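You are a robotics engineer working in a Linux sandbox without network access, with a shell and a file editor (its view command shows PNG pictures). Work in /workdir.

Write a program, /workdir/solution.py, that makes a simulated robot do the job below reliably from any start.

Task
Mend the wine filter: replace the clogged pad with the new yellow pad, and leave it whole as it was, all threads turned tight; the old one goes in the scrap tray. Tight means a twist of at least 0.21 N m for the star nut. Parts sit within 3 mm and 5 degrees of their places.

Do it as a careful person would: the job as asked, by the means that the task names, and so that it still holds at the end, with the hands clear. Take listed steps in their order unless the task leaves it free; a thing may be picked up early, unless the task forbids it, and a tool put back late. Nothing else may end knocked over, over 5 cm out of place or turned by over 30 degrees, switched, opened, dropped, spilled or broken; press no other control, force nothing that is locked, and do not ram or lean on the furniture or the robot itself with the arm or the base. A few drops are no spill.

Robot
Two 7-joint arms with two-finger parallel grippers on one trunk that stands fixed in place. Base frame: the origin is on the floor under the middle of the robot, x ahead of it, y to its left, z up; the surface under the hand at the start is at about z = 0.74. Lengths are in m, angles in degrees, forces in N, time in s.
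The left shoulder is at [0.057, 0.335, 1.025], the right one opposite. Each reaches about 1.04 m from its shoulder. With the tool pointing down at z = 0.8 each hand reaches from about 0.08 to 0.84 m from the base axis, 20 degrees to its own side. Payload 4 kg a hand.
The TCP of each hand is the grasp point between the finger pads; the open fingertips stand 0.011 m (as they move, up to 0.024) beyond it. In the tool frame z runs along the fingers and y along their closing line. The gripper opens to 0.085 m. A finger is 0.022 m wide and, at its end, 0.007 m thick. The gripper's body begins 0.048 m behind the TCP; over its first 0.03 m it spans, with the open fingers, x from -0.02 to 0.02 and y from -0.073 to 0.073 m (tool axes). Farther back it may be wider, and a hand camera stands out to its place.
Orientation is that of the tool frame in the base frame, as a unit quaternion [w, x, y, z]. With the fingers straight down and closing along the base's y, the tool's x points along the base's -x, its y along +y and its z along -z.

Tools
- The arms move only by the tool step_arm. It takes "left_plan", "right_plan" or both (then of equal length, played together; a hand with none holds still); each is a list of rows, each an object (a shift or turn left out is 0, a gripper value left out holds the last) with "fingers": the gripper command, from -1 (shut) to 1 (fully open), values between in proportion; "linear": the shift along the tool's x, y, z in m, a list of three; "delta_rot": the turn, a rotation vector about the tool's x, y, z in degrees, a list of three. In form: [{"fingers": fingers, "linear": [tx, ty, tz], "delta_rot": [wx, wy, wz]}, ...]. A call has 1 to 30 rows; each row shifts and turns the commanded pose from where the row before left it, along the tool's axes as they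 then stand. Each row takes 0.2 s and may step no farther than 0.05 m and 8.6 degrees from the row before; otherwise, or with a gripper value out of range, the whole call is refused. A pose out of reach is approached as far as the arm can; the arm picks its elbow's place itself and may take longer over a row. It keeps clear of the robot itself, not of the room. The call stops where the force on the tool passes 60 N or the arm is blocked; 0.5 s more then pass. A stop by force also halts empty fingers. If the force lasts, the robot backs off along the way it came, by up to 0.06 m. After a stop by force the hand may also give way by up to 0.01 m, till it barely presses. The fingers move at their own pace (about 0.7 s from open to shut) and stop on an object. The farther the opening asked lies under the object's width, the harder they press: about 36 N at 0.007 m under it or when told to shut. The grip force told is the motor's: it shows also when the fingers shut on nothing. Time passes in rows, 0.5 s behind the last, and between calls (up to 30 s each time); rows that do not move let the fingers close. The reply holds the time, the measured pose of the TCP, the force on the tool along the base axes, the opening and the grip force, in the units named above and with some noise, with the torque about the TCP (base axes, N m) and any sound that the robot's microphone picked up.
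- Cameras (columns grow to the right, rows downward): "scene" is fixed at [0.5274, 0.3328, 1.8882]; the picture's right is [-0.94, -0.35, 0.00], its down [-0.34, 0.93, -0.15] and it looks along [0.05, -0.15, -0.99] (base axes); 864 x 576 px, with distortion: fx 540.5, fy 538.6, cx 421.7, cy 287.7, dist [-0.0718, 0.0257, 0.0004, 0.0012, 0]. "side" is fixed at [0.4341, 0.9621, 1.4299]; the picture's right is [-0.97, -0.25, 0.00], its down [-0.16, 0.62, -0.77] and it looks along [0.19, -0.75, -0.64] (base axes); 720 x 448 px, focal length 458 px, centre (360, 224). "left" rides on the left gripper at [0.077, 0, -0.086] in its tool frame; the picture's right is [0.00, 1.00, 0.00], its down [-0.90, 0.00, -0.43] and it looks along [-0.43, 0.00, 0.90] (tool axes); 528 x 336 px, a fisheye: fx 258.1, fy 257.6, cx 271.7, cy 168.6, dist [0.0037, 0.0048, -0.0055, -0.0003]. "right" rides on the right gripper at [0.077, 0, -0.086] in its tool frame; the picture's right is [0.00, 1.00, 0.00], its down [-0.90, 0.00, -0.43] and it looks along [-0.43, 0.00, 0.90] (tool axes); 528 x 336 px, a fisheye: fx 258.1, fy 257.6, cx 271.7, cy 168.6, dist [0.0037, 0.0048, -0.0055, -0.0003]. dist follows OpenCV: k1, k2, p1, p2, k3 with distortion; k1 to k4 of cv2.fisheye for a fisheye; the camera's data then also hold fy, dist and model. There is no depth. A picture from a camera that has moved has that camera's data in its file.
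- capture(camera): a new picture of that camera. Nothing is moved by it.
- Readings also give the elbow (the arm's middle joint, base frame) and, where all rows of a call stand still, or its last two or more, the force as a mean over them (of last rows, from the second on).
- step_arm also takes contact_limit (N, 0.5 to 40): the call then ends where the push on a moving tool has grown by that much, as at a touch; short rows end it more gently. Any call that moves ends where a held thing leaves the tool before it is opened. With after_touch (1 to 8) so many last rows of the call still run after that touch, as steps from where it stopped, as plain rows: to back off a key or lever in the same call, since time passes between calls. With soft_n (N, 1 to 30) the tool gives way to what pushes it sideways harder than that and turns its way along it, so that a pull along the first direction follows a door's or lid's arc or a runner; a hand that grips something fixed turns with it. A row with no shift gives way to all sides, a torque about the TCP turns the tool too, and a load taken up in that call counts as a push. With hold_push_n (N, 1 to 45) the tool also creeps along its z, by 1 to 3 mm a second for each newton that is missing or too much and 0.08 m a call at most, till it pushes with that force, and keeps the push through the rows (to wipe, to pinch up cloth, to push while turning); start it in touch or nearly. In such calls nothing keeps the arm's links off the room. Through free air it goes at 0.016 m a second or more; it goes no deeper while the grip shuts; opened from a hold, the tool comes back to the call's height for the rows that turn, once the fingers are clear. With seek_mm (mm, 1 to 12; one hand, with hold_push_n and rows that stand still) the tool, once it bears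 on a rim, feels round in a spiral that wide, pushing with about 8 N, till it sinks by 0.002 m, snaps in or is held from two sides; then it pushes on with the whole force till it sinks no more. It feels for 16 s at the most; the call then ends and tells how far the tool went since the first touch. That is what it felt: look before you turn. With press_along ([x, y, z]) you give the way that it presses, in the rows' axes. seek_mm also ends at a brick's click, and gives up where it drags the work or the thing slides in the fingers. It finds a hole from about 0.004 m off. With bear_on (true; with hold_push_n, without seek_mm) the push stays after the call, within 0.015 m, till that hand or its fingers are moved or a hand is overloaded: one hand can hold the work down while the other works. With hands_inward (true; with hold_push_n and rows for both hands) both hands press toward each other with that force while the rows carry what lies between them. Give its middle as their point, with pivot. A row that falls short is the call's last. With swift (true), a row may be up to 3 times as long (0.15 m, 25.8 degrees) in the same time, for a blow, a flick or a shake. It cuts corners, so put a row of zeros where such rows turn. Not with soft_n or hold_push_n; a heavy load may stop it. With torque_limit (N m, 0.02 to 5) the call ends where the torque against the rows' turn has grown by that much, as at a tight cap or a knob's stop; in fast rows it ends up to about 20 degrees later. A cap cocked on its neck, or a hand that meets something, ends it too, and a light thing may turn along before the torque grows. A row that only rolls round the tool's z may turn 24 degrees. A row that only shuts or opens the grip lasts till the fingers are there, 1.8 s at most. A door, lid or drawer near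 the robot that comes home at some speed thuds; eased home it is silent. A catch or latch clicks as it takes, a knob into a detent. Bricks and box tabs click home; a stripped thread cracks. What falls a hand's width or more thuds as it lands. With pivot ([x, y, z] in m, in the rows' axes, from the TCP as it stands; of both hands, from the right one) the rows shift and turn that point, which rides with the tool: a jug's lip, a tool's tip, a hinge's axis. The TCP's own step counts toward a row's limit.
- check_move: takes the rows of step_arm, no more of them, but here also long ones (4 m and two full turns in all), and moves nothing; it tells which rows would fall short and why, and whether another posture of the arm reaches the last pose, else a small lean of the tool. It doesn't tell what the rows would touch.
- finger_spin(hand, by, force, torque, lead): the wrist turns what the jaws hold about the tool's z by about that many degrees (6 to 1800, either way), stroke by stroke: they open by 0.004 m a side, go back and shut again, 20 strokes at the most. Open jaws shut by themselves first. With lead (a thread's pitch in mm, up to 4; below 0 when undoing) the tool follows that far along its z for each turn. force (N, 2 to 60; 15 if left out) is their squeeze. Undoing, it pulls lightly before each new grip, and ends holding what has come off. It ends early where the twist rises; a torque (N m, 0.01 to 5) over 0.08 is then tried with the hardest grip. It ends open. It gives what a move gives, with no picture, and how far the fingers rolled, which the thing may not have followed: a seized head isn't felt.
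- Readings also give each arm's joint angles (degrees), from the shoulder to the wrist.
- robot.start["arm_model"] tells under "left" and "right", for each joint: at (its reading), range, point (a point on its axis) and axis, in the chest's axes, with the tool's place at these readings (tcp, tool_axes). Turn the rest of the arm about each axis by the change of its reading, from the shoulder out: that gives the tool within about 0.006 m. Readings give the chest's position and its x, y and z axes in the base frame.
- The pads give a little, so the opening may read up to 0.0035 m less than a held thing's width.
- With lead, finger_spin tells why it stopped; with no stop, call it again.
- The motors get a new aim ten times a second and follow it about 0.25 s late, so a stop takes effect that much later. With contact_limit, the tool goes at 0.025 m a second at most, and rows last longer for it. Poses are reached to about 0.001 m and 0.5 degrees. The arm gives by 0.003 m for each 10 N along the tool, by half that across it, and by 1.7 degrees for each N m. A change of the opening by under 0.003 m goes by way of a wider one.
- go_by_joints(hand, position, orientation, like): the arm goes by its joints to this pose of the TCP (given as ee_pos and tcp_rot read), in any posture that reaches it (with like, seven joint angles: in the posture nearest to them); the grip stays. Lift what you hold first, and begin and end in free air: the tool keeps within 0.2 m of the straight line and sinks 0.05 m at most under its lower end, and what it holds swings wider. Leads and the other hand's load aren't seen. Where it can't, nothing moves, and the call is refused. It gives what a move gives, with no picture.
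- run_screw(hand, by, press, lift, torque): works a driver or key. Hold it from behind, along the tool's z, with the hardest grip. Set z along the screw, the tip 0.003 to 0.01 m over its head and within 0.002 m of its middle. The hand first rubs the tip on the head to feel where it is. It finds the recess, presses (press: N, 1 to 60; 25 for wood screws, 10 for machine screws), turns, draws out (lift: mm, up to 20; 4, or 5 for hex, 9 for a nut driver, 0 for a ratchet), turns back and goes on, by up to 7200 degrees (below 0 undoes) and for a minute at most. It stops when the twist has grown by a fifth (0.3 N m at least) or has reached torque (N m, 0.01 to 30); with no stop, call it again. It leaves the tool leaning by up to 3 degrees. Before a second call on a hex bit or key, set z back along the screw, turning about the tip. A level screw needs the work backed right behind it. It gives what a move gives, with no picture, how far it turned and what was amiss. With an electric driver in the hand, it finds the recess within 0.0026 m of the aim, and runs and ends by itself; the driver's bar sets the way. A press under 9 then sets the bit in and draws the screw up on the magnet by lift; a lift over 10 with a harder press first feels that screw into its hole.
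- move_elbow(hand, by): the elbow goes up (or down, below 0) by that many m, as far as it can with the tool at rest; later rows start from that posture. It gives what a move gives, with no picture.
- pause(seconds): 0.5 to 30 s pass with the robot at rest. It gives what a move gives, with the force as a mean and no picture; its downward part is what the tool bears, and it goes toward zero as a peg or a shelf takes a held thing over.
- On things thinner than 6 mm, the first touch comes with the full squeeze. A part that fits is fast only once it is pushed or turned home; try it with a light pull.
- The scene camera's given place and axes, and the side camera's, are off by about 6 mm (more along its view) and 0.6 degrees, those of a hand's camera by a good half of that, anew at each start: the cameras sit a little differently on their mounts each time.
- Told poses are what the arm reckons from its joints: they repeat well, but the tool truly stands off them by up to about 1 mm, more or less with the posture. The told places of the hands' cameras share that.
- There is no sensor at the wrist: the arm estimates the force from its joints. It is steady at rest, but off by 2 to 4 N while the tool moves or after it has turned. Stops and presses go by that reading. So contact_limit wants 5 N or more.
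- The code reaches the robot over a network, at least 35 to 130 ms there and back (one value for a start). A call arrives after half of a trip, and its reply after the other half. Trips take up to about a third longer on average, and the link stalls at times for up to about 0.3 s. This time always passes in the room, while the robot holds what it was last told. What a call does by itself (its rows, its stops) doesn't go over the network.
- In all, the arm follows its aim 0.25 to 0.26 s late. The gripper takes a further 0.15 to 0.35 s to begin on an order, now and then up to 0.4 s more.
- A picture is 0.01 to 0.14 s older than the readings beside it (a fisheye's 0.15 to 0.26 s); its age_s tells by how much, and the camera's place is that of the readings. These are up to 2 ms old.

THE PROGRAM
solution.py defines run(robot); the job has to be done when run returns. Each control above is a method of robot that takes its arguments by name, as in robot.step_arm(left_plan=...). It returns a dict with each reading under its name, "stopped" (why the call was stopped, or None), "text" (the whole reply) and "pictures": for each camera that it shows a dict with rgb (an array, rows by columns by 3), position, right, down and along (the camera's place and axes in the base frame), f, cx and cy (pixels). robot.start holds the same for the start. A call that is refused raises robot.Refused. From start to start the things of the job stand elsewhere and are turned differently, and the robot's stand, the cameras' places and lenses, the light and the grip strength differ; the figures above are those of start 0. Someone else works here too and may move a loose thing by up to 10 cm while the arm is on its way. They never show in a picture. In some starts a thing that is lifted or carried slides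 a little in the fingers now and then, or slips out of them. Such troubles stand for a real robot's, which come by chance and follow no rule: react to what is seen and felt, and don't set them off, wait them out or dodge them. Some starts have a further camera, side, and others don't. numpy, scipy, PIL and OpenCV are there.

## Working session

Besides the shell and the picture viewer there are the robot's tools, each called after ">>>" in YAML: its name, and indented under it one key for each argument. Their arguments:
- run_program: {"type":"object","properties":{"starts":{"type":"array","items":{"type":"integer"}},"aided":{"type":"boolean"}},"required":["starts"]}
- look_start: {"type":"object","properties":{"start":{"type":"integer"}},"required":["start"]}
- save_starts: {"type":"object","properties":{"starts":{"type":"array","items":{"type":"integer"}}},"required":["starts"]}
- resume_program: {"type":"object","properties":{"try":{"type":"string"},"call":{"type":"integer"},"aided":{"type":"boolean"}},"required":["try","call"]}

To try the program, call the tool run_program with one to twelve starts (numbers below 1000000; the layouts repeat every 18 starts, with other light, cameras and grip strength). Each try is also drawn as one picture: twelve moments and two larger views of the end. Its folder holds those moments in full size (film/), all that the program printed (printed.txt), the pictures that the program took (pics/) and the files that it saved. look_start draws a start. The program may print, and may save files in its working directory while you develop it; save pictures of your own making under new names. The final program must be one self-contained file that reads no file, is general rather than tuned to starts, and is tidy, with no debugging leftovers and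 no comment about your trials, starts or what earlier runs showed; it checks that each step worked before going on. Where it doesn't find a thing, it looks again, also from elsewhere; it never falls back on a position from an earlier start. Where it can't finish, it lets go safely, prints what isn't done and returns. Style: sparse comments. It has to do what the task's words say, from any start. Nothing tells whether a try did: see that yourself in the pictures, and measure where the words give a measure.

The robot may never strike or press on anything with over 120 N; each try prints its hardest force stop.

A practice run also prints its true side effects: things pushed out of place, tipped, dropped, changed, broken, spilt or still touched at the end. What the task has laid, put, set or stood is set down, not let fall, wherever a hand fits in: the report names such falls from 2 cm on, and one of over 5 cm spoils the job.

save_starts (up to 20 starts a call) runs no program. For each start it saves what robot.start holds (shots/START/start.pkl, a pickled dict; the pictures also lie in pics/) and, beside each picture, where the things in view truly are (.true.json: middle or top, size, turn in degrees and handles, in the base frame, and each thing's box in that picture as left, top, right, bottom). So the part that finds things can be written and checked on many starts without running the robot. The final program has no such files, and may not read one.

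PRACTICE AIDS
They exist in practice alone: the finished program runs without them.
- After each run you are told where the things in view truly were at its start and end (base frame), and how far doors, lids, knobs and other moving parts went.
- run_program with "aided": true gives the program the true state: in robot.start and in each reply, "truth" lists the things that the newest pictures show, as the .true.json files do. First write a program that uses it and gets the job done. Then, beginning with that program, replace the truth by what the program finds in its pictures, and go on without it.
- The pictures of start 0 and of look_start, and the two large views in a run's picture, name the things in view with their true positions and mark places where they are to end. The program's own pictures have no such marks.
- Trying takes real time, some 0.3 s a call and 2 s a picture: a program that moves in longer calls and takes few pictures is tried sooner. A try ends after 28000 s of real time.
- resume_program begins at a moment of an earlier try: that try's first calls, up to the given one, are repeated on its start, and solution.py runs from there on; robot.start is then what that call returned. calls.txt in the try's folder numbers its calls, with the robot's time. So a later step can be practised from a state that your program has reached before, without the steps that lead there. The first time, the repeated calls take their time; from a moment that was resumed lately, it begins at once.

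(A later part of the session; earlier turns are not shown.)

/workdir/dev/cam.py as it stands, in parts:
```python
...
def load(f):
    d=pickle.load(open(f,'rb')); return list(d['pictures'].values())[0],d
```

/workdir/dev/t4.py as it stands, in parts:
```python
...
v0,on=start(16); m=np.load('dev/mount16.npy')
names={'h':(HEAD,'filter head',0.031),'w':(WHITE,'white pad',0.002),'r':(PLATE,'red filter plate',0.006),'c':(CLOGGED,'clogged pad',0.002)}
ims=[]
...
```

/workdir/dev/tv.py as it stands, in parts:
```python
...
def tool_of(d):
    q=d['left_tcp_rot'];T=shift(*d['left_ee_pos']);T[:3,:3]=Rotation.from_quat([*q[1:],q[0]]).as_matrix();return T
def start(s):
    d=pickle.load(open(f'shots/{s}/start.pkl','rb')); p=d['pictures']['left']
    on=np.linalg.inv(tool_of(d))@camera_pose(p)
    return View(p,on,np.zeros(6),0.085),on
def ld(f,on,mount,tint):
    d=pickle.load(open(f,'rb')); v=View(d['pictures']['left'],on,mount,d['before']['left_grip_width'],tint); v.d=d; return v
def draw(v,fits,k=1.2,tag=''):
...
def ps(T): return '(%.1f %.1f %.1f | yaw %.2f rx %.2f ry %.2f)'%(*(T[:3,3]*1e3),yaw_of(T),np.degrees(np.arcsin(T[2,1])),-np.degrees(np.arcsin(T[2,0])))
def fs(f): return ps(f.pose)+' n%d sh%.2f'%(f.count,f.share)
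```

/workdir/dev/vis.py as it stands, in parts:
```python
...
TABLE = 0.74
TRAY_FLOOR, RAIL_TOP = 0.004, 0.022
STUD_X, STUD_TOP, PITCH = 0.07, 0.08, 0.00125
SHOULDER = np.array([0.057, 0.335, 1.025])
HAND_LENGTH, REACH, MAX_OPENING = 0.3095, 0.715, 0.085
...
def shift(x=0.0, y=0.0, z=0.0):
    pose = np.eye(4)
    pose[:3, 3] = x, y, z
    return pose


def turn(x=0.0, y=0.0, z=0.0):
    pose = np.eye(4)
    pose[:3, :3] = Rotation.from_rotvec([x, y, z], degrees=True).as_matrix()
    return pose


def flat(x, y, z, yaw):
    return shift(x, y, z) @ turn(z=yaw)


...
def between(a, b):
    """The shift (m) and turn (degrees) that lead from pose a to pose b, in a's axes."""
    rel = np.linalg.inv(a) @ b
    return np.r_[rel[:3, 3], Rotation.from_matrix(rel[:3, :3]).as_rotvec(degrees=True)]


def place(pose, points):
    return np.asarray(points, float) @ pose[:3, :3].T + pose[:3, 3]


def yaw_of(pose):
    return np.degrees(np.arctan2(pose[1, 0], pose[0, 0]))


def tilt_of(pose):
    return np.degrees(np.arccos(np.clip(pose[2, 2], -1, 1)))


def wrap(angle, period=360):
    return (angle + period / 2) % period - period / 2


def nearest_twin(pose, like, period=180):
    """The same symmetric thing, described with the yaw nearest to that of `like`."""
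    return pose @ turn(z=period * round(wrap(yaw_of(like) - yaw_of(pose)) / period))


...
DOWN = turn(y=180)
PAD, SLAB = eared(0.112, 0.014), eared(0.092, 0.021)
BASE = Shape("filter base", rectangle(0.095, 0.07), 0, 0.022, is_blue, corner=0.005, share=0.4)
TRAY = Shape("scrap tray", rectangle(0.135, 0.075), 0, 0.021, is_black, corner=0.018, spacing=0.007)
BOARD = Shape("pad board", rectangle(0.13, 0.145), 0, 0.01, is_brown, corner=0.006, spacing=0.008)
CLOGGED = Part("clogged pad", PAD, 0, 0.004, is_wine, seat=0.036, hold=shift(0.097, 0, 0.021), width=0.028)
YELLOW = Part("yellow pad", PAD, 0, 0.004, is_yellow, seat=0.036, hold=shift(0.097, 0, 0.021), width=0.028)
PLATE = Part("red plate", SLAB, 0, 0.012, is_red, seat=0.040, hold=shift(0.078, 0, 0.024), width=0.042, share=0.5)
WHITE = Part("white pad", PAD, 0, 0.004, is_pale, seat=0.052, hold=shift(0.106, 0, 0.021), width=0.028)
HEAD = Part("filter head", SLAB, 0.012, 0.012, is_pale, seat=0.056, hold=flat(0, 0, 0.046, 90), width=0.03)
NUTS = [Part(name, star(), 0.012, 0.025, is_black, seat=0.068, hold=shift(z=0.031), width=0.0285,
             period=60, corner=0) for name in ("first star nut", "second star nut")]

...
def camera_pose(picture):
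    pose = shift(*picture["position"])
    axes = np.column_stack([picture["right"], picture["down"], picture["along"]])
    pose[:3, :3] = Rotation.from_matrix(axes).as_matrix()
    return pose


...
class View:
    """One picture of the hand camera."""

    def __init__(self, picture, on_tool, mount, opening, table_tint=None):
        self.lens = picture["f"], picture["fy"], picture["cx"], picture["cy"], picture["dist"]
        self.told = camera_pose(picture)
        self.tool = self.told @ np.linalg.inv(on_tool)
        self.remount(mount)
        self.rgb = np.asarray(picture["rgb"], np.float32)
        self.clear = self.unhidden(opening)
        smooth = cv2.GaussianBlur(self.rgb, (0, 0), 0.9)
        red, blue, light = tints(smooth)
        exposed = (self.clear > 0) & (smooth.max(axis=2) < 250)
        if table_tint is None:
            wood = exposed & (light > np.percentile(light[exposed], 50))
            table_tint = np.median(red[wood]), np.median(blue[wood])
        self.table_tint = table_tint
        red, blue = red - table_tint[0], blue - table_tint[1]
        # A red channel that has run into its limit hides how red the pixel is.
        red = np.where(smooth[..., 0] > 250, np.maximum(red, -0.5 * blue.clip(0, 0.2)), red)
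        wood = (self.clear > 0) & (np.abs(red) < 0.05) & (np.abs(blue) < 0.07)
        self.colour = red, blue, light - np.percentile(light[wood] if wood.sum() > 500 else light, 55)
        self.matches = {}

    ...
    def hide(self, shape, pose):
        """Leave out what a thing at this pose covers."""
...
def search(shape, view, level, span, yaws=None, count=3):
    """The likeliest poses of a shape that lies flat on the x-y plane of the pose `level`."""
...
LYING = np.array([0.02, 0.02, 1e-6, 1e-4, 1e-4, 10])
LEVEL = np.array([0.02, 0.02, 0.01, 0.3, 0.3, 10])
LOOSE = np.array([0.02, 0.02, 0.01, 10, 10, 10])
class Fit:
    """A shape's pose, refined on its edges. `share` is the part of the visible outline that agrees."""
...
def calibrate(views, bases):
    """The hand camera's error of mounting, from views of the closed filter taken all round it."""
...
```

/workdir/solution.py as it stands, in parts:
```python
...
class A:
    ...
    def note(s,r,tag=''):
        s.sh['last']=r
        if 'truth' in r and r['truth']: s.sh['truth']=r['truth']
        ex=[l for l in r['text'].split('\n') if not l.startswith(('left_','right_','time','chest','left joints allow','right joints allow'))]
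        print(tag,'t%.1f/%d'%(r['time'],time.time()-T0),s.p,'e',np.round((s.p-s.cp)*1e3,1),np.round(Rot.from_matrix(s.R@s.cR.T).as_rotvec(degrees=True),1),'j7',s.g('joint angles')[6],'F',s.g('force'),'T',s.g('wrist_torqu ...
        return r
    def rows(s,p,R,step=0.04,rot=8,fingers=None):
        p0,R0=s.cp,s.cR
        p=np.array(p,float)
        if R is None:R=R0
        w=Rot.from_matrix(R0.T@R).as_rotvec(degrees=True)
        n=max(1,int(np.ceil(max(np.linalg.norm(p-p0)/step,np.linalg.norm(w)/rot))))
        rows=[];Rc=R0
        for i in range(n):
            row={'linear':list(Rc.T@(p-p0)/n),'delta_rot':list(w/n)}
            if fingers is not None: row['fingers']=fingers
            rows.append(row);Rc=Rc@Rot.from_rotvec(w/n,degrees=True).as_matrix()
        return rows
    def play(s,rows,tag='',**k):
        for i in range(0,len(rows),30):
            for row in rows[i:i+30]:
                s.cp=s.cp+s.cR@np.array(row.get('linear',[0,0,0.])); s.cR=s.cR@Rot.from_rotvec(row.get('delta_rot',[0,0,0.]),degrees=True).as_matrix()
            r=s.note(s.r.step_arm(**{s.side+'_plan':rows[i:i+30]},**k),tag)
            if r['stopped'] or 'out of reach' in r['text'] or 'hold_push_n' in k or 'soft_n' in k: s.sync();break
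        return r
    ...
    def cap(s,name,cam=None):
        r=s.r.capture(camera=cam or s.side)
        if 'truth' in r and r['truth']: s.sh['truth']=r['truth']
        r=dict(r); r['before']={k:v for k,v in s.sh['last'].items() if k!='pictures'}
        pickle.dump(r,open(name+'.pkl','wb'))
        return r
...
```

```bash
cd /workdir && cat > dev/task.py <<'E'


# ---------------------------------------------------------------- the hand

class Trouble(Exception):
    """The job cannot go on."""


def tool_at(x, y, z, heading):
    return flat(x, y, z, heading) @ DOWN


def raised(pose, height):
    return shift(z=height) @ pose


def heading_of(tool):
    """The tool's yaw, counted within the range that the wrist turns through."""
    return (yaw_of(tool @ DOWN) + 20) % 360 - 20


def stretch(tool):
    """How far the wrist stands from the shoulder."""
    return np.linalg.norm(place(tool, [0, 0, -HAND_LENGTH]) - SHOULDER)


def gap(a, b):
    return np.linalg.norm(a[:2, 3] - b[:2, 3])


class Hand:
    def __init__(self, robot, side, reading):
        self.robot, self.side = robot, side
        self.note(reading)

    def note(self, reply):
        w, x, y, z = reply[f"{self.side}_tcp_rot"]
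        self.pose = shift(*reply[f"{self.side}_ee_pos"])
        self.pose[:3, :3] = Rotation.from_quat([x, y, z, w]).as_matrix()
        self.opening = reply[f"{self.side}_grip_width"]
        self.force = np.array(reply[f"{self.side}_force"])
        self.wrist = reply[f"{self.side}_joint angles"][6]
        self.text = reply.get("text", "")
        self.stopped = reply.get("stopped")
        self.fell_short = "out of reach" in self.text

    def play(self, steps, opening=None, **options):
        """Run shifts and turns in the tool's axes. True if they ran to their end."""
        rows = [{"linear": [float(v) for v in s[:3]], "delta_rot": [float(v) for v in s[3:]]} for s in steps]
        if opening is not None:
            rows[0]["fingers"] = 2 * opening / MAX_OPENING - 1
        for first in range(0, len(rows), 30):
            self.note(self.robot.step_arm(**{f"{self.side}_plan": rows[first:first + 30]}, **options))
            if self.stopped or self.fell_short:
                return False
        return True

    def move(self, *waypoints, pace=0.04, **options):
        here, steps = self.pose, []
        middle = 135 - self.wrist
        heading = middle + wrap(heading_of(here) - middle)
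        for target in waypoints:
            goal = heading + wrap(heading_of(target) - heading)
            if abs(goal - heading) > 10:
                goal = heading_of(target)
            ends = [np.r_[pose[:3, 3], between(turn(z=yaw), pose @ DOWN)[3:], yaw]
                    for pose, yaw in ((here, heading), (target, goal))]
            change = ends[1] - ends[0]
            count = int(max(np.linalg.norm(change[:3]) / pace, np.abs(change[3:]).sum() / 8.4)) + 1
            for values in np.linspace(*ends, count + 1)[1:]:
                pose = flat(*values[:3], values[6]) @ turn(*values[3:6]) @ DOWN
                steps.append(between(here, pose))
                here = pose
            heading = goal
        return self.play(steps, **options)

    def settle(self, target, **options):
        """Move, then correct what the joints' friction has left over."""
        for _ in range(4):
            self.move(target, **options)
            options = {}
            error = between(self.pose, target)
            if np.linalg.norm(error[:2]) < 0.0004 and abs(error[2]) < 0.001 and np.abs(error[3:]).max() < 0.25:
                break
        return np.linalg.norm(error[:3]) < 0.002 and np.abs(error[3:]).max() < 1.5

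    def lower(self, target, pace=0.005):
        """Go down until something is touched. Returns the height still missing."""
        for limit in (6, 6, 8):
            before = self.pose[2, 3]
            done = self.move(target, pace=pace, contact_limit=limit)
            if done or before - self.pose[2, 3] < 0.0015 or self.pose[2, 3] - target[2, 3] < 0.005:
                break
        return self.pose[2, 3] - target[2, 3]

    def slide(self, depth, pace=0.02, **options):
        count = int(abs(depth) / pace) + 1
        return self.play([[0, 0, depth / count, 0, 0, 0]] * count, **options)

    def roll(self, angle, depth=0.0, pace=24, **options):
        count = int(np.ceil(abs(angle) / pace))
        return self.play([[0, 0, depth / count, 0, 0, angle / count]] * count, **options)

    def grip(self, opening):
        self.play([np.zeros(6)], opening=opening)

    def rest(self):
        self.note(self.robot.pause(seconds=0.5))


# ---------------------------------------------------------------- the job

STATIONS = [(0.58, 0.15, 180), (0.6, 0.47, 180), (0.55, -0.13, 170), (0.43, -0.1, 170), (0.43, 0.2, 180),
            (0.43, 0.5, 180)]
STROKE = 300
TIGHT = 0.35


class Job:
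    def __init__(self, robot):
        self.robot = robot
        self.hand = Hand(robot, "left", robot.start)
        picture = robot.start["pictures"]["left"]
        self.on_tool = np.linalg.inv(self.hand.pose) @ camera_pose(picture)
        self.mount = np.zeros(6)
        self.first_view = View(picture, self.on_tool, self.mount, self.hand.opening)
        self.where = {}
        self.stack = {CLOGGED, PLATE, WHITE, HEAD, *NUTS}
        self.held, self.in_hand = None, None

    # -------- looking

    def look(self):
        """A picture from where the hand is. It also tells how the held part lies in the fingers."""
        self.hand.rest()
        picture = self.robot.capture(camera="left")["pictures"]["left"]
        view = View(picture, self.on_tool, self.mount, self.hand.opening, self.first_view.table_tint)
        if self.held and not self.holding():
            self.lose(view.tool)
        if self.held:
            self.refit(view)
            view.hide(self.held, view.tool @ self.in_hand)
        return view

    def holding(self):
        return -0.004 < self.hand.opening - self.held.width < 0.006

    def lose(self, tool):
        print(f"The {self.held.name} has slipped out of the fingers.")
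        pose = tool @ self.in_hand
        self.where[self.held] = flat(*pose[:2, 3], TABLE, yaw_of(pose))
        self.held = None

    def refit(self, view):
        part = self.held
        if part.small:
            fit = Fit(part, view, view.tool @ self.in_hand, [0.001, 0.0003, 0.0005, 0.3, 0.3, 1])
        else:
            fits = []
            for pitch in (0, 5, -5, 12, -12, 24, -24):
                guess = view.tool @ turn(y=pitch) @ self.in_hand
                fits.append(Fit(part, view, guess, [0.005, 0.005, 0.002, 3, 3, 3]))
                if fits[-1].share > 0.8:
                    break
            fit = max(fits, key=lambda f: f.count)
        if fit.good:
            self.in_hand = np.linalg.inv(view.tool) @ fit.pose

    def spot(self, shape, view, near=None):
        """The pose of a thing in a view, or None. It is sought where it last was, then all round."""
        fixed = shape.small or shape in (BASE, TRAY, BOARD) or shape in self.stack
        if near is not None:
            fit = Fit(shape, view, near, LYING if fixed or tilt_of(near) < 1 else LOOSE)
            if fit.good and fit.share > shape.least_share + 0.1:
                return fit.pose
        centre = place(view.pose, [0, 0, 0.5 * (view.pose[2, 3] - TABLE)])
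        span = 0.15 + 0.6 * (view.pose[2, 3] - TABLE)
        fits = [] if near is None else [fit]
        for height in (0,) if fixed else (RAIL_TOP, 0, 0.05):
            for guess in search(shape, view, shift(*centre[:2], TABLE + height), span):
                fits.append(Fit(shape, view, guess, LYING if fixed else LOOSE))
        others = [self.where[n] for n in NUTS if shape.small and n is not shape and n in self.where]
        fits = [f for f in fits if f.good and all(gap(f.pose, other) > 0.02 for other in others)]
        if not fits:
            return None
        pose = max(fits, key=lambda f: f.count * f.share).pose
        return pose if fixed else self.rested(shape, view, pose)

    def rested(self, shape, view, pose):
        """The pose put on the surface that bears the part, where it lies flat."""
        if tilt_of(pose) < 4:
            heights = TABLE + np.array([0, TRAY_FLOOR, BOARD.top, RAIL_TOP])
            height = heights[np.abs(heights - pose[2, 3]).argmin()]
            fit = Fit(shape, view, flat(*pose[:2, 3], height, yaw_of(pose)))
            if abs(height - pose[2, 3]) < 0.007 and fit.good:
                return fit.pose
        return pose

    def survey(self, shape):
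        last = self.where.pop(shape, shift(0.6, 0.15))
        for x, y, heading in sorted(STATIONS, key=lambda s: gap(shift(*s[:2]), last)):
            self.travel(tool_at(x, y, 1.0, heading))
            pose = self.spot(shape, self.look())
            if pose is not None:
                self.where[shape] = pose
                return
        raise Trouble(f"the {shape.name} cannot be found")

    def locate(self, shape, stand):
        """Look at a thing from the tool pose `stand(its pose)`, until it is seen where it is expected."""
        for _ in range(5):
            if shape not in self.where:
                self.survey(shape)
            expected = self.where[shape]
            self.travel(stand(expected))
            pose = self.spot(shape, self.look(), expected)
            if pose is None:
                self.survey(shape)
                continue
            self.where[shape] = nearest_twin(pose, expected, shape.period)
            if gap(pose, expected) < 0.015:
                return self.where[shape]
        raise Trouble(f"the {shape.name} cannot be made out")

    # -------- moving

    def cruising_height(self):
        return TABLE + (0.172 if HEAD in self.stack else 0.145)

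    def travel(self, target, **options):
        """Go to a tool pose over the top of everything on the table."""
        while stretch(target) > REACH:
            inward = SHOULDER[:2] - target[:2, 3]
            target = shift(*(0.004 * inward / np.linalg.norm(inward))) @ target
        here, waypoints = self.hand.pose, [target]
        if gap(here, target) > 0.05 or np.abs(between(here, target)[3:]).max() > 20:
            rise, drop = (self.cruising_height() - pose[2, 3] for pose in (here, target))
            waypoints = [raised(here, rise)] * int(rise > 0.003) + [raised(target, drop)] * int(drop > 0.003) + [target]
        for _ in range(2):
            if self.hand.move(*waypoints, **options):
                break
            if self.held and "left the tool" in (self.hand.stopped or ""):
                self.hand.rest()
                if not self.holding():
                    self.lose(self.hand.pose)
                    return
            waypoints = waypoints[-2:]

    def facing(self, pose, hold, period=180, heading=110):
        """Of a symmetric thing's equal poses, the one that suits the arm best for this hold."""
        def cost(twin):
            tool = twin @ hold
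            return abs(heading_of(tool) - heading) / 4000 + 5 * max(0, stretch(tool) - REACH + 0.01)
        return min((pose @ turn(z=angle) for angle in range(0, 360, period)), key=cost)

    def on_filter(self, part, base):
        """Where a part belongs on the filter."""
        along = 0 if not part.small else STUD_X * (1 if part is NUTS[0] else -1)
        return base @ shift(along, 0, part.seat)

    # -------- taking and putting

    def pick(self, part, side=None):
        """Grip a loose part and lift it clear."""
        def grasp(pose):
            if side is not None:
                return nearest_twin(pose, side) @ part.hold
            return self.facing(pose, part.hold, part.period) @ part.hold

        def stand(pose):
            return raised(grasp(pose), 0.06 if part.small else 0.085) @ shift(x=0.0 if part.small else 0.02)

        for _ in range(4):
            if part in self.stack:
                base = self.locate(BASE, lambda base: stand(self.on_filter(part, base)))
                self.where[part] = self.on_filter(part, base)
            pose = self.locate(part, stand)
            tool = grasp(pose)
            self.hand.settle(tool @ shift(z=-0.03 if part is not HEAD else -0.04), opening=part.width + 0.016)
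            missing = self.hand.lower(tool)
            if self.hand.stopped:
                self.hand.slide(-0.002)
            if missing < 0.006:
                self.hand.grip(0)
                self.held = part
                twin = nearest_twin(pose, tool @ np.linalg.inv(part.hold), part.period)
                self.in_hand = np.linalg.inv(self.hand.pose) @ twin
                if self.holding():
                    self.hand.slide(pose[2, 3] - TABLE - STUD_TOP - 0.012 if part in self.stack else -0.03, pace=0.008)
                    self.stack.discard(part)
                    self.look()
                    if self.held:
                        return
                self.held = None
            self.hand.grip(part.width + 0.016)
            self.hand.slide(-0.04)
        raise Trouble(f"the {part.name} cannot be picked up")

    def release(self):
        part = self.held
        pose = self.hand.pose @ self.in_hand
        self.hand.grip(part.width + 0.014)
        self.held = None
        self.hand.slide(-0.045)
        return pose

    def set_down(self, part, goal):
        """Lay the held part at a pose. False if it has slipped out on the way."""
        self.travel(raised(goal, 0.03) @ np.linalg.inv(self.in_hand))
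        if self.held:
            self.look()
        if not self.held:
            return False
        tool = goal @ np.linalg.inv(self.in_hand)
        self.hand.move(raised(tool, 0.012))
        self.hand.lower(raised(tool, -0.003))
        pose = self.release()
        self.where[part] = flat(*pose[:2, 3], goal[2, 3], yaw_of(pose))
        return True

    def free_spot(self, part, wish):
        """The bare place on the table that is nearest to a wished one."""
        def box(shape, pose, margin):
            size = 2 * np.abs(shape.outline).max(axis=0) + 2 * margin
            return tuple(1000 * pose[:2, 3]), tuple(1000 * size), yaw_of(pose)

        taken = [box(shape, pose, 0.03 if shape.small or shape is BASE else 0.01)
                 for shape, pose in self.where.items() if shape is not part and shape not in self.stack]
        spots = [flat(x, y, TABLE, yaw_of(wish)) for x in np.arange(0.34, 0.5, 0.01) for y in np.arange(-0.2, 0.6, 0.01)]
        for pose in sorted(spots, key=lambda spot: gap(spot, wish)):
            mine = box(part, pose, 0.025)
            if not any(cv2.rotatedRectangleIntersection(mine, other)[0] for other in taken):
                return pose
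        raise Trouble(f"there is no room for the {part.name}")

    def put_aside(self, part, goal, side=None):
        """Take a part, if it is not yet held, and lay it at the pose that `goal()` gives."""
        for _ in range(4):
            if self.held is not part:
                self.pick(part, side)
            target = goal()
            if self.held and self.set_down(part, target):
                return
            side = None
        raise Trouble(f"the {part.name} keeps slipping")

    def park(self, part, x, y, yaw=90):
        self.put_aside(part, lambda: self.free_spot(part, flat(x, y, TABLE, yaw)))

    # -------- the steps

    def get_ready(self):
        right = Hand(self.robot, "right", self.robot.start)
        right.move(tool_at(0.36, -0.52, 1.08, 0))
        self.hand.rest()
        for shape in (BASE, BOARD, YELLOW, TRAY):
            pose = self.spot(shape, self.first_view)
            if pose is not None:
                self.where[shape] = pose

        def stand(base, angle=0, height=0.17, ahead=0.05, aside=0.0):
            return self.facing(base, DOWN, heading=90) @ flat(0, 0, height, angle) @ DOWN @ shift(ahead, aside)

        for _ in range(3):
            self.locate(BASE, lambda base: stand(base, height=0.22, ahead=0))
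            base, views, fits = self.where[BASE], [], []
            for angle, height, ahead, aside in ((-70, 0.175, -0.04, 0), (0, 0.19, -0.03, 0.02),
                                                (90, 0.175, -0.04, -0.02), (170, 0.19, -0.03, 0)):
                self.travel(stand(base, angle, height, ahead, aside))
                views.append(self.look())
                fits.append(Fit(BASE, views[-1], base, LEVEL))
            if all(fit.good for fit in fits):
                mount, base, scatter = calibrate(views, [fit.pose for fit in fits])
                if scatter < 0.4:
                    self.mount, self.where[BASE] = mount, self.facing(base, DOWN, heading=90)
                    return
        raise Trouble("the filter cannot be measured")

    def over_stud(self, nut, base, height, heading):
        return tool_at(*self.on_filter(nut, base)[:2, 3], TABLE + height, heading)

    def unscrew(self, nut):
        hand = self.hand
        base = self.locate(BASE, lambda base: self.over_stud(nut, base, 0.175, 90) @ shift(x=0.04))
        level = nut.seat + nut.hold[2, 3]
        heading = (yaw_of(base) + 10) % 60 - 10
        self.travel(self.over_stud(nut, base, level + 0.04, heading + 60), opening=0.045)
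        if hand.wrist < 105:
            hand.roll(60)
        heading = heading + 60 * round(wrap(heading_of(hand.pose) - heading) / 60)
        hand.settle(self.over_stud(nut, base, level + 0.03, heading))
        if hand.lower(self.over_stud(nut, base, level, heading)) > 0.004:
            raise Trouble(f"the fingers do not get round the {nut.name}")
        hand.settle(self.over_stud(nut, base, level, heading))
        for stroke in range(14):
            hand.grip(0.02)
            angle = min(STROKE + 30, hand.wrist + 165)
            hand.roll(-angle, -PITCH * angle / 360)
            if stroke >= 6:
                height = hand.pose[2, 3]
                hand.play([[0, 0, -0.002, 0, 0, 0]] * 2 + [np.zeros(6)])
                if hand.pose[2, 3] - height > 0.0028:
                    break
                hand.slide(0.004)
            hand.grip(0.041)
            hand.roll(STROKE)
        else:
            raise Trouble(f"the {nut.name} does not come off")
        self.held, self.in_hand = nut, np.linalg.inv(nut.hold)
        self.stack.discard(nut)
        hand.slide(-0.05, pace=0.01)

    def take_nut_off(self, nut, y):
        self.unscrew(nut)
        self.park(nut, 0.36, y, 120)

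    def park_white_pad(self):
        def stand(board):
            return self.facing(board, DOWN, heading=90) @ shift(0.03, 0, 0.22) @ DOWN

        board = self.locate(BOARD, stand)
        rails = max((board @ shift(0, side * 0.06, RAIL_TOP) for side in (1, -1)),
                    key=lambda pose: gap(pose, self.where.get(YELLOW, shift())))
        rails = self.facing(rails, WHITE.hold)
        if stretch(rails @ WHITE.hold) > REACH:
            return self.park(WHITE, 0.36, 0.0)
        self.put_aside(WHITE, lambda: rails, side=rails)

    def scrap_clogged_pad(self):
        def stand(tray):
            return self.facing(tray, CLOGGED.hold) @ shift(0.08, 0, 0.2) @ DOWN

        def goal():
            tray = self.facing(self.locate(TRAY, stand), CLOGGED.hold)
            spots = [tray @ shift(x, y, TRAY_FLOOR) for x in (0, 0.008) for y in (0, -0.01, 0.01)]
            return min(spots, key=lambda spot: max(REACH - 0.01, stretch(spot @ CLOGGED.hold)))

        self.locate(TRAY, stand)
        self.put_aside(CLOGGED, goal)

    def fit_on_studs(self, part):
        hand = self.hand

        def tool_for(base, height):
            pose = self.facing(base, part.hold, heading=heading_of(hand.pose))
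            return pose @ shift(z=height) @ np.linalg.inv(self.in_hand)

        for _ in range(6):
            if self.held is not part:
                self.pick(part)
            base = self.locate(BASE, lambda base: tool_for(base, STUD_TOP + 0.015) @ shift(x=0.03))
            if not self.held:
                continue
            hand.move(tool_for(base, STUD_TOP + 0.012))
            hand.settle(tool_for(base, STUD_TOP + 0.003))
            entered = tool_for(base, STUD_TOP - 0.009)
            hand.move(entered, pace=0.003, contact_limit=7)
            self.look()
            if not self.held:
                continue
            pose = hand.pose @ self.in_hand
            if place(pose, [[STUD_X, 0, 0], [-STUD_X, 0, 0]])[:, 2].max() > TABLE + STUD_TOP - 0.004:
                hand.slide(-0.025, pace=0.008)
                continue
            missing = hand.lower(raised(hand.pose, TABLE + part.seat - 0.002 - pose[2, 3]))
            self.release()
            self.stack.add(part)
            if self.seated(part):
                return
        raise Trouble(f"the {part.name} does not go onto the studs")

    def seated(self, part):
        self.travel(raised(self.hand.pose, 0.04) @ shift(x=0.02))
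        view = self.look()
        base = self.spot(BASE, view, self.where[BASE])
        if base is None:
            return False
        self.where[BASE] = nearest_twin(base, self.where[BASE])
        seat = self.on_filter(part, self.where[BASE])
        fit = Fit(part, view, seat, LOOSE)
        error = np.abs(between(seat, fit.pose))
        return fit.good and error[:2].max() < 0.004 and error[2] < 0.005 and error[3:].max() < 3

    def screw_on(self, nut):
        hand = self.hand
        self.pick(nut)
        base = self.locate(BASE, lambda base: self.over_stud(nut, base, 0.175, 90) @ shift(x=0.04))
        level = nut.seat + nut.hold[2, 3]
        self.travel(self.over_stud(nut, base, level + 0.03, 270))
        hand.roll(-160 - hand.wrist)
        heading = heading_of(hand.pose)
        offset = np.linalg.inv(shift(*self.in_hand[:2, 3]))
        hand.settle(self.over_stud(nut, base, level + 0.016, heading) @ offset)
        hand.lower(self.over_stud(nut, base, level + 0.005, heading) @ offset, pace=0.002)
        for stroke in range(7):
            hand.roll(STROKE, PITCH * STROKE / 360)
            hand.rest()
            hand.grip(0.041)
            hand.roll(-STROKE)
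            hand.grip(0.02)
        for _ in range(3):
            hand.note(self.robot.finger_spin(hand="left", by=540, force=15, torque=TIGHT, lead=PITCH * 1000))
            if "twist" in hand.text:
                break
        self.held = None
        self.stack.add(nut)
        hand.grip(0.045)
        hand.slide(-0.06)

    def steps(self):
        return [
            ("measure the filter", self.get_ready),
            ("take off the first nut", lambda: self.take_nut_off(NUTS[0], 0.0)),
            ("take off the second nut", lambda: self.take_nut_off(NUTS[1], -0.09)),
            ("take off the head", lambda: self.park(HEAD, 0.36, 0.18, 0)),
            ("take off the white pad", self.park_white_pad),
            ("take off the red plate", lambda: self.park(PLATE, 0.35, 0.44)),
            ("put the clogged pad in the scrap tray", self.scrap_clogged_pad),
            ("fit the yellow pad", lambda: self.fit_on_studs(YELLOW)),
            ("fit the red plate", lambda: self.fit_on_studs(PLATE)),
            ("fit the white pad", lambda: self.fit_on_studs(WHITE)),
            ("fit the head", lambda: self.fit_on_studs(HEAD)),
            ("tighten the first nut", lambda: self.screw_on(NUTS[0])),
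            ("tighten the second nut", lambda: self.screw_on(NUTS[1])),
        ]


def run(robot):
    job = Job(robot)
    steps = job.steps()
    for index, (_, step) in enumerate(steps):
        try:
            step()
        except (Trouble, robot.Refused) as trouble:
            print(f"Stopped: {trouble}. Not done: {'; '.join(name for name, _ in steps[index:])}.")
            return
    print("The filter is mended.")
E
cat > dev/harness.py <<'E'


# ================= DEV
import pickle, time, sys, os, base64, traceback
np.set_printoptions(precision=2, suppress=True, linewidth=200)
ALL = {s.name: s for s in [BASE, TRAY, BOARD, CLOGGED, YELLOW, PLATE, WHITE, HEAD, *NUTS]}
_T0 = time.time(); _LOG = open('log.txt', 'w'); _N = [CALL0, 0]; _TRUTH = [[]]
def L(*a):
    print(*a, file=_LOG); _LOG.flush()
def ps(T): return '(%.1f %.1f %.1f|%.2f t%.1f)' % (*(T[:3, 3] * 1e3), yaw_of(T), tilt_of(T))
def pt(T): return ps(T @ DOWN)
class Spy:
    def __init__(s, r): s.r = r; s.start = r.start; s.Refused = r.Refused
    def __getattr__(s, name):
        def call(**k):
            r = getattr(s.r, name)(**k); _N[0] += 1
            if r.get('truth'): _TRUTH[0] = r['truth']
            if name == 'capture':
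                _N[1] += 1; p = dict(r['pictures']['left']); rgb = p.pop('rgb')
                p['png'] = cv2.imencode('.png', np.asarray(rgb))[1].tobytes()
                pickle.dump({'p': p, 'truth': r.get('truth'), 'opening': JOB.hand.opening, 'state': state(JOB)}, open('c%03d.pkl' % _N[0], 'wb'))
                L('  #%d capture' % _N[0]); return r
            f = sys._getframe(1); who = []
            while f and f.f_code.co_name not in ('run', '<lambda>') and len(who) < 4: who.append(f.f_code.co_name); f = f.f_back
            w, x, y, z = r['left_tcp_rot']; T = shift(*r['left_ee_pos']); T[:3, :3] = Rotation.from_quat([x, y, z, w]).as_matrix()
            ex = [l for l in r['text'].split('\n') if not l.startswith(('left_', 'right_', 'time', 'chest', 'left joints allow', 'right joints allow'))]
            L('  #%d %s t%.0f/%d %s j7 %.0f F%s T%.2f w%.1f/%.0f %s %s' % (_N[0], '<'.join(w for w in who if w != 'play'), r['time'], time.time() - _T0, pt(T), r['left_joint angles'][6], np.round(r['left_force'], 1), r['left_wrist_torque'][2], r['left_grip_width'] * 1e3, r['left_finger_force'], (r['stopped'] or '')[:110], ex or ''))
            return r
        return call
def state(j):
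    return dict(mount=j.mount, on_tool=j.on_tool, tint=j.first_view.table_tint, where={k.name: v for k, v in j.where.items()}, stack=[k.name for k in j.stack], held=j.held and j.held.name, in_hand=j.in_hand)
def truth_of(shape):
    n = {'red plate': 'red filter plate', 'filter base': 'filter base'}.get(shape.name, 'star nut' if shape.small else shape.name)
    return [(t['centre'], t['yaw'], t['tilt']) for t in _TRUTH[0] if t['name'] == n]
_spot, _refit, _seated = Job.spot, Job.refit, Job.seated
def spot(self, shape, view, near=None):
    p = _spot(self, shape, view, near)
    f = Fit(shape, view, p, reaches=(2, 2)) if p is not None else None
    L('    spot', shape.name, p is not None and ps(p) + ' n%d sh%.2f' % (f.count, f.share), 'exp', near is not None and ps(near), truth_of(shape) or ''); return p
def refit(self, view):
    b = self.in_hand; r = _refit(self, view); f = Fit(self.held, view, view.tool @ self.in_hand, reaches=(2, 2))
    L('    refit', self.held.name, between(np.linalg.inv(self.held.hold), self.in_hand) * [1e3, 1e3, 1e3, 1, 1, 1], 'n%d sh%.2f' % (f.count, f.share), 'KEPT' if b is self.in_hand else '', ps(view.tool @ self.in_hand), truth_of(self.held) or ''); return r
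def seated(self, part):
    r = _seated(self, part); L('    seated', part.name, r, truth_of(part)); return r
Job.spot, Job.refit, Job.seated = spot, refit, seated
def run(robot):
    global JOB
    robot = Spy(robot); first = 0
    if RESUME:
        first, st = pickle.loads(base64.b64decode(RESUME))
        job = Job.__new__(Job); job.robot = robot; JOB = job
        job.hand = Hand(robot, 'left', robot.pause(seconds=0.5))
        job.mount, job.on_tool, job.in_hand = st['mount'], st['on_tool'], st['in_hand']
        job.first_view = type('V', (), {'table_tint': st['tint']})
        job.where = {ALL[k]: v for k, v in st['where'].items()}; job.stack = {ALL[k] for k in st['stack']}; job.held = ALL.get(st['held'])
    else:
        job = JOB = Job(robot)
    steps = job.steps()
    for i, (name, step) in enumerate(steps):
        if i < first: continue
        if i > LAST: break
        pickle.dump((i, _N[0], state(job)), open('stage%02d.pkl' % i, 'wb')); L('STAGE', i, name, 'at call', _N[0])
        try: step()
        except Exception as e:
            L(traceback.format_exc()); print('FAILED', i, name, repr(e)); return
        if i == 0: L('mount', job.mount * [1e3, 1e3, 1e3, 1, 1, 1], ps(job.where[BASE]))
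    pickle.dump((i, _N[0], state(job)), open('stage%02d.pkl' % (i if i > LAST else i + 1), 'wb'))
    print('END', time.time() - _T0)
E
cat > dev/build.py <<'E'
import sys,pickle,base64
# build.py final | dev [last] [stagefile]
s=open('dev/vis.py').read()+open('dev/task.py').read()
if sys.argv[1]=='dev':
    last=int(sys.argv[2]) if len(sys.argv)>2 else 99; res=None; c=0
    if len(sys.argv)>3:
        i,c,st=pickle.load(open(sys.argv[3],'rb')); res=base64.b64encode(pickle.dumps((i,st))); print('resume at call',c,'stage',i)
    s+='\nLAST=%d\nRESUME=%r\nCALL0=%d\n'%(last,res,c)+open('dev/harness.py').read()
open('solution.py','w').write(s); compile(s,'s','exec')
E
python3 dev/build.py dev 1; head -5 runs/008_start16/calls.txt | cut -c1-200
```

```text
1 3.8 s step_arm
2 5.5 s step_arm
3 6.6 s pause
4 6.7 s capture
5 9.0 s step_arm
```

>>> run_program:
  starts: [16,0,2,14]
  aided: true

```text
start 16: the program ran to its end; ended at 65 s after 44 calls; force stops 0; side effects: none; picture: runs/009_start16/film.png
truly, at the start (base frame, m): filter base middle [0.596, 0.187, 0.78], turned -96.0 degrees; yellow pad middle [0.569, 0.474, 0.764], turned -87.0 degrees; red filter plate middle [0.61, 0.186, 0.786], turned -96.0 degrees; white pad middle [0.61, 0.186, 0.794], turned -96.0 degrees; filter head middle [0.61, 0.186, 0.832], turned -96.0 degrees; star nut middle [0.618, 0.256, 0.821], turned -96.0 degrees; star nut middle [0.602, 0.116, 0.821], turned -96.0 degrees; clogged pad middle [0.61, 0.186, 0.778], turned -96.0 degrees; scrap top [0.625, -0.152, 0.744], turned -68.0 degrees; scrap tray middle [0.625, -0.152, 0.751], turned -68.0 degrees
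truly, at the end (base frame, m): filter base middle [0.596, 0.187, 0.78], turned -96.0 degrees; yellow pad middle [0.569, 0.474, 0.764], turned -87.0 degrees; red filter plate middle [0.61, 0.186, 0.786], turned -96.0 degrees; white pad middle [0.61, 0.186, 0.794], turned -96.0 degrees; filter head middle [0.61, 0.186, 0.832], turned -96.0 degrees; star nut middle [0.618, 0.256, 0.821], turned -96.0 degrees; star nut middle [0.602, 0.116, 0.821], turned -96.0 degrees; clogged pad middle [0.61, 0.186, 0.778], turned -96.0 degrees; scrap top [0.625, -0.152, 0.744], turned -68.0 degrees; muslin middle [0.4, -0.533, 0.759], its own corners [[0.305, -0.573, 0.741], [0.348, -0.5, 0.741], [0.453, -0.508, 0.741], [0.394, -0.604, 0.742]], 23% lying open; blue glass cloth middle [0.576, -0.557, 0.76], its own corners [[0.573, -0.56, 0.741], [0.62, -0.44, 0.758], [0.628, -0.485, 0.771], [0.477, -0.613, 0.741]], 22% lying open; pad board middle [0.644, 0.478, 0.751], turned -87.0 degrees
FAILED 0 measure the filter Trouble('the filter base cannot be made out')

start 0: the program ran to its end; ended at 164 s after 68 calls; force stops 0; side effects: none; picture: runs/009_start0/film.png
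truly, at the start (base frame, m): filter base middle [0.699, 0.195, 0.78], turned -96.0 degrees; yellow pad middle [0.582, 0.49, 0.764], turned -87.0 degrees; red filter plate middle [0.713, 0.193, 0.786], turned -96.0 degrees; white pad middle [0.713, 0.193, 0.794], turned -96.0 degrees; filter head middle [0.713, 0.193, 0.832], turned -96.0 degrees; star nut middle [0.719, 0.263, 0.821], turned -96.0 degrees; star nut middle [0.706, 0.124, 0.821], turned -96.0 degrees; clogged pad middle [0.713, 0.193, 0.778], turned -96.0 degrees; scrap top [0.624, -0.158, 0.744], turned -98.0 degrees; scrap tray middle [0.624, -0.158, 0.751], turned -98.0 degrees
truly, at the end (base frame, m): filter base middle [0.699, 0.195, 0.78], turned -96.0 degrees; yellow pad middle [0.582, 0.49, 0.764], turned -87.0 degrees; red filter plate middle [0.713, 0.193, 0.786], turned -96.0 degrees; white pad middle [0.713, 0.193, 0.794], turned -96.0 degrees; filter head middle [0.713, 0.193, 0.832], turned -96.0 degrees; star nut middle [0.361, -0.001, 0.753], turned -60.0 degrees; star nut middle [0.706, 0.124, 0.821], turned -96.0 degrees; clogged pad middle [0.713, 0.193, 0.778], turned -96.0 degrees; scrap top [0.624, -0.158, 0.744], turned -98.0 degrees; scrap tray middle [0.624, -0.158, 0.751], turned -98.0 degrees; muslin middle [0.4, -0.533, 0.759], its own corners [[0.305, -0.573, 0.741], [0.348, -0.5, 0.741], [0.453, -0.509, 0.741], [0.394, -0.604, 0.742]], 23% lying open; blue glass cloth middle [0.575, -0.557, 0.76], its own corners [[0.573, -0.56, 0.741], [0.619, -0.44, 0.758], [0.627, -0.485, 0.771], [0.477, -0.613, 0.741]], 22% lying open
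END 310.80256485939026

start 2: the program ran to its end; ended at 52 s after 38 calls; force stops 0; side effects: none; picture: runs/009_start2/film.png
truly, at the start (base frame, m): filter base middle [0.526, 0.166, 0.78], turned -55.0 degrees; yellow pad middle [0.558, 0.487, 0.764], turned -89.0 degrees; red filter plate middle [0.537, 0.174, 0.786], turned -55.0 degrees; white pad middle [0.537, 0.174, 0.794], turned -55.0 degrees; filter head middle [0.537, 0.174, 0.832], turned -55.0 degrees; star nut middle [0.497, 0.231, 0.821], turned -55.0 degrees; star nut middle [0.578, 0.117, 0.821], turned -55.0 degrees; clogged pad middle [0.537, 0.174, 0.778], turned -55.0 degrees; scrap top [0.572, -0.155, 0.744], turned -69.0 degrees; scrap tray middle [0.572, -0.155, 0.751], turned -69.0 degrees
truly, at the end (base frame, m): filter base middle [0.526, 0.166, 0.78], turned -55.0 degrees; yellow pad middle [0.558, 0.487, 0.764], turned -89.0 degrees; red filter plate middle [0.537, 0.174, 0.786], turned -55.0 degrees; white pad middle [0.537, 0.174, 0.794], turned -55.0 degrees; filter head middle [0.537, 0.174, 0.832], turned -55.0 degrees; star nut middle [0.497, 0.231, 0.821], turned -55.0 degrees; star nut middle [0.578, 0.117, 0.821], turned -55.0 degrees; clogged pad middle [0.537, 0.174, 0.778], turned -55.0 degrees; scrap top [0.572, -0.155, 0.744], turned -69.0 degrees; muslin middle [0.35, -0.533, 0.759], its own corners [[0.255, -0.573, 0.741], [0.298, -0.5, 0.741], [0.403, -0.508, 0.741], [0.344, -0.604, 0.742]], 23% lying open; blue glass cloth middle [0.526, -0.557, 0.76], its own corners [[0.523, -0.56, 0.741], [0.57, -0.44, 0.758], [0.578, -0.485, 0.771], [0.427, -0.613, 0.741]], 22% lying open; wine filter leaflet middle [0.905, 0.153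, 0.873], turned -90.0 degrees; scrap tray middle [0.572, -0.155, 0.751], turned -69.0 degrees; pad board middle [0.633, 0.488, 0.751], turned -89.0 degrees
FAILED 0 measure the filter Trouble('the filter base cannot be made out')

start 14: the program ran to its end; ended at 157 s after 73 calls; force stops 0; side effects: none; picture: runs/009_start14/film.png
truly, at the start (base frame, m): filter base middle [0.629, 0.163, 0.78], turned -52.0 degrees; yellow pad middle [0.572, 0.464, 0.764], turned -83.0 degrees; red filter plate middle [0.64, 0.171, 0.786], turned -52.0 degrees; white pad middle [0.64, 0.171, 0.794], turned -52.0 degrees; filter head middle [0.64, 0.171, 0.832], turned -52.0 degrees; star nut middle [0.597, 0.226, 0.821], turned -52.0 degrees; star nut middle [0.683, 0.116, 0.821], turned -52.0 degrees; clogged pad middle [0.64, 0.171, 0.778], turned -52.0 degrees; scrap top [0.593, -0.147, 0.744], turned -79.0 degrees; scrap tray middle [0.593, -0.147, 0.751], turned -79.0 degrees; pad board middle [0.646, 0.474, 0.751], turned -83.0 degrees
truly, at the end (base frame, m): filter base middle [0.629, 0.163, 0.78], turned -52.0 degrees; yellow pad middle [0.572, 0.464, 0.764], turned -83.0 degrees; red filter plate middle [0.64, 0.171, 0.786], turned -52.0 degrees; white pad middle [0.64, 0.171, 0.794], turned -52.0 degrees; filter head middle [0.64, 0.171, 0.832], turned -52.0 degrees; star nut middle [0.359, 0.0, 0.753], turned -1.0 degrees; star nut middle [0.683, 0.116, 0.821], turned -52.0 degrees; clogged pad middle [0.64, 0.171, 0.778], turned -52.0 degrees; scrap top [0.593, -0.147, 0.744], turned -79.0 degrees; scrap tray middle [0.593, -0.147, 0.751], turned -79.0 degrees; muslin middle [0.4, -0.533, 0.759], its own corners [[0.305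, -0.573, 0.741], [0.348, -0.5, 0.741], [0.453, -0.509, 0.741], [0.394, -0.604, 0.742]], 23% lying open; blue glass cloth middle [0.575, -0.557, 0.76], its own corners [[0.573, -0.56, 0.741], [0.619, -0.44, 0.758], [0.627, -0.485, 0.771], [0.477, -0.613, 0.741]], 22% lying open
END 273.5596013069153
```

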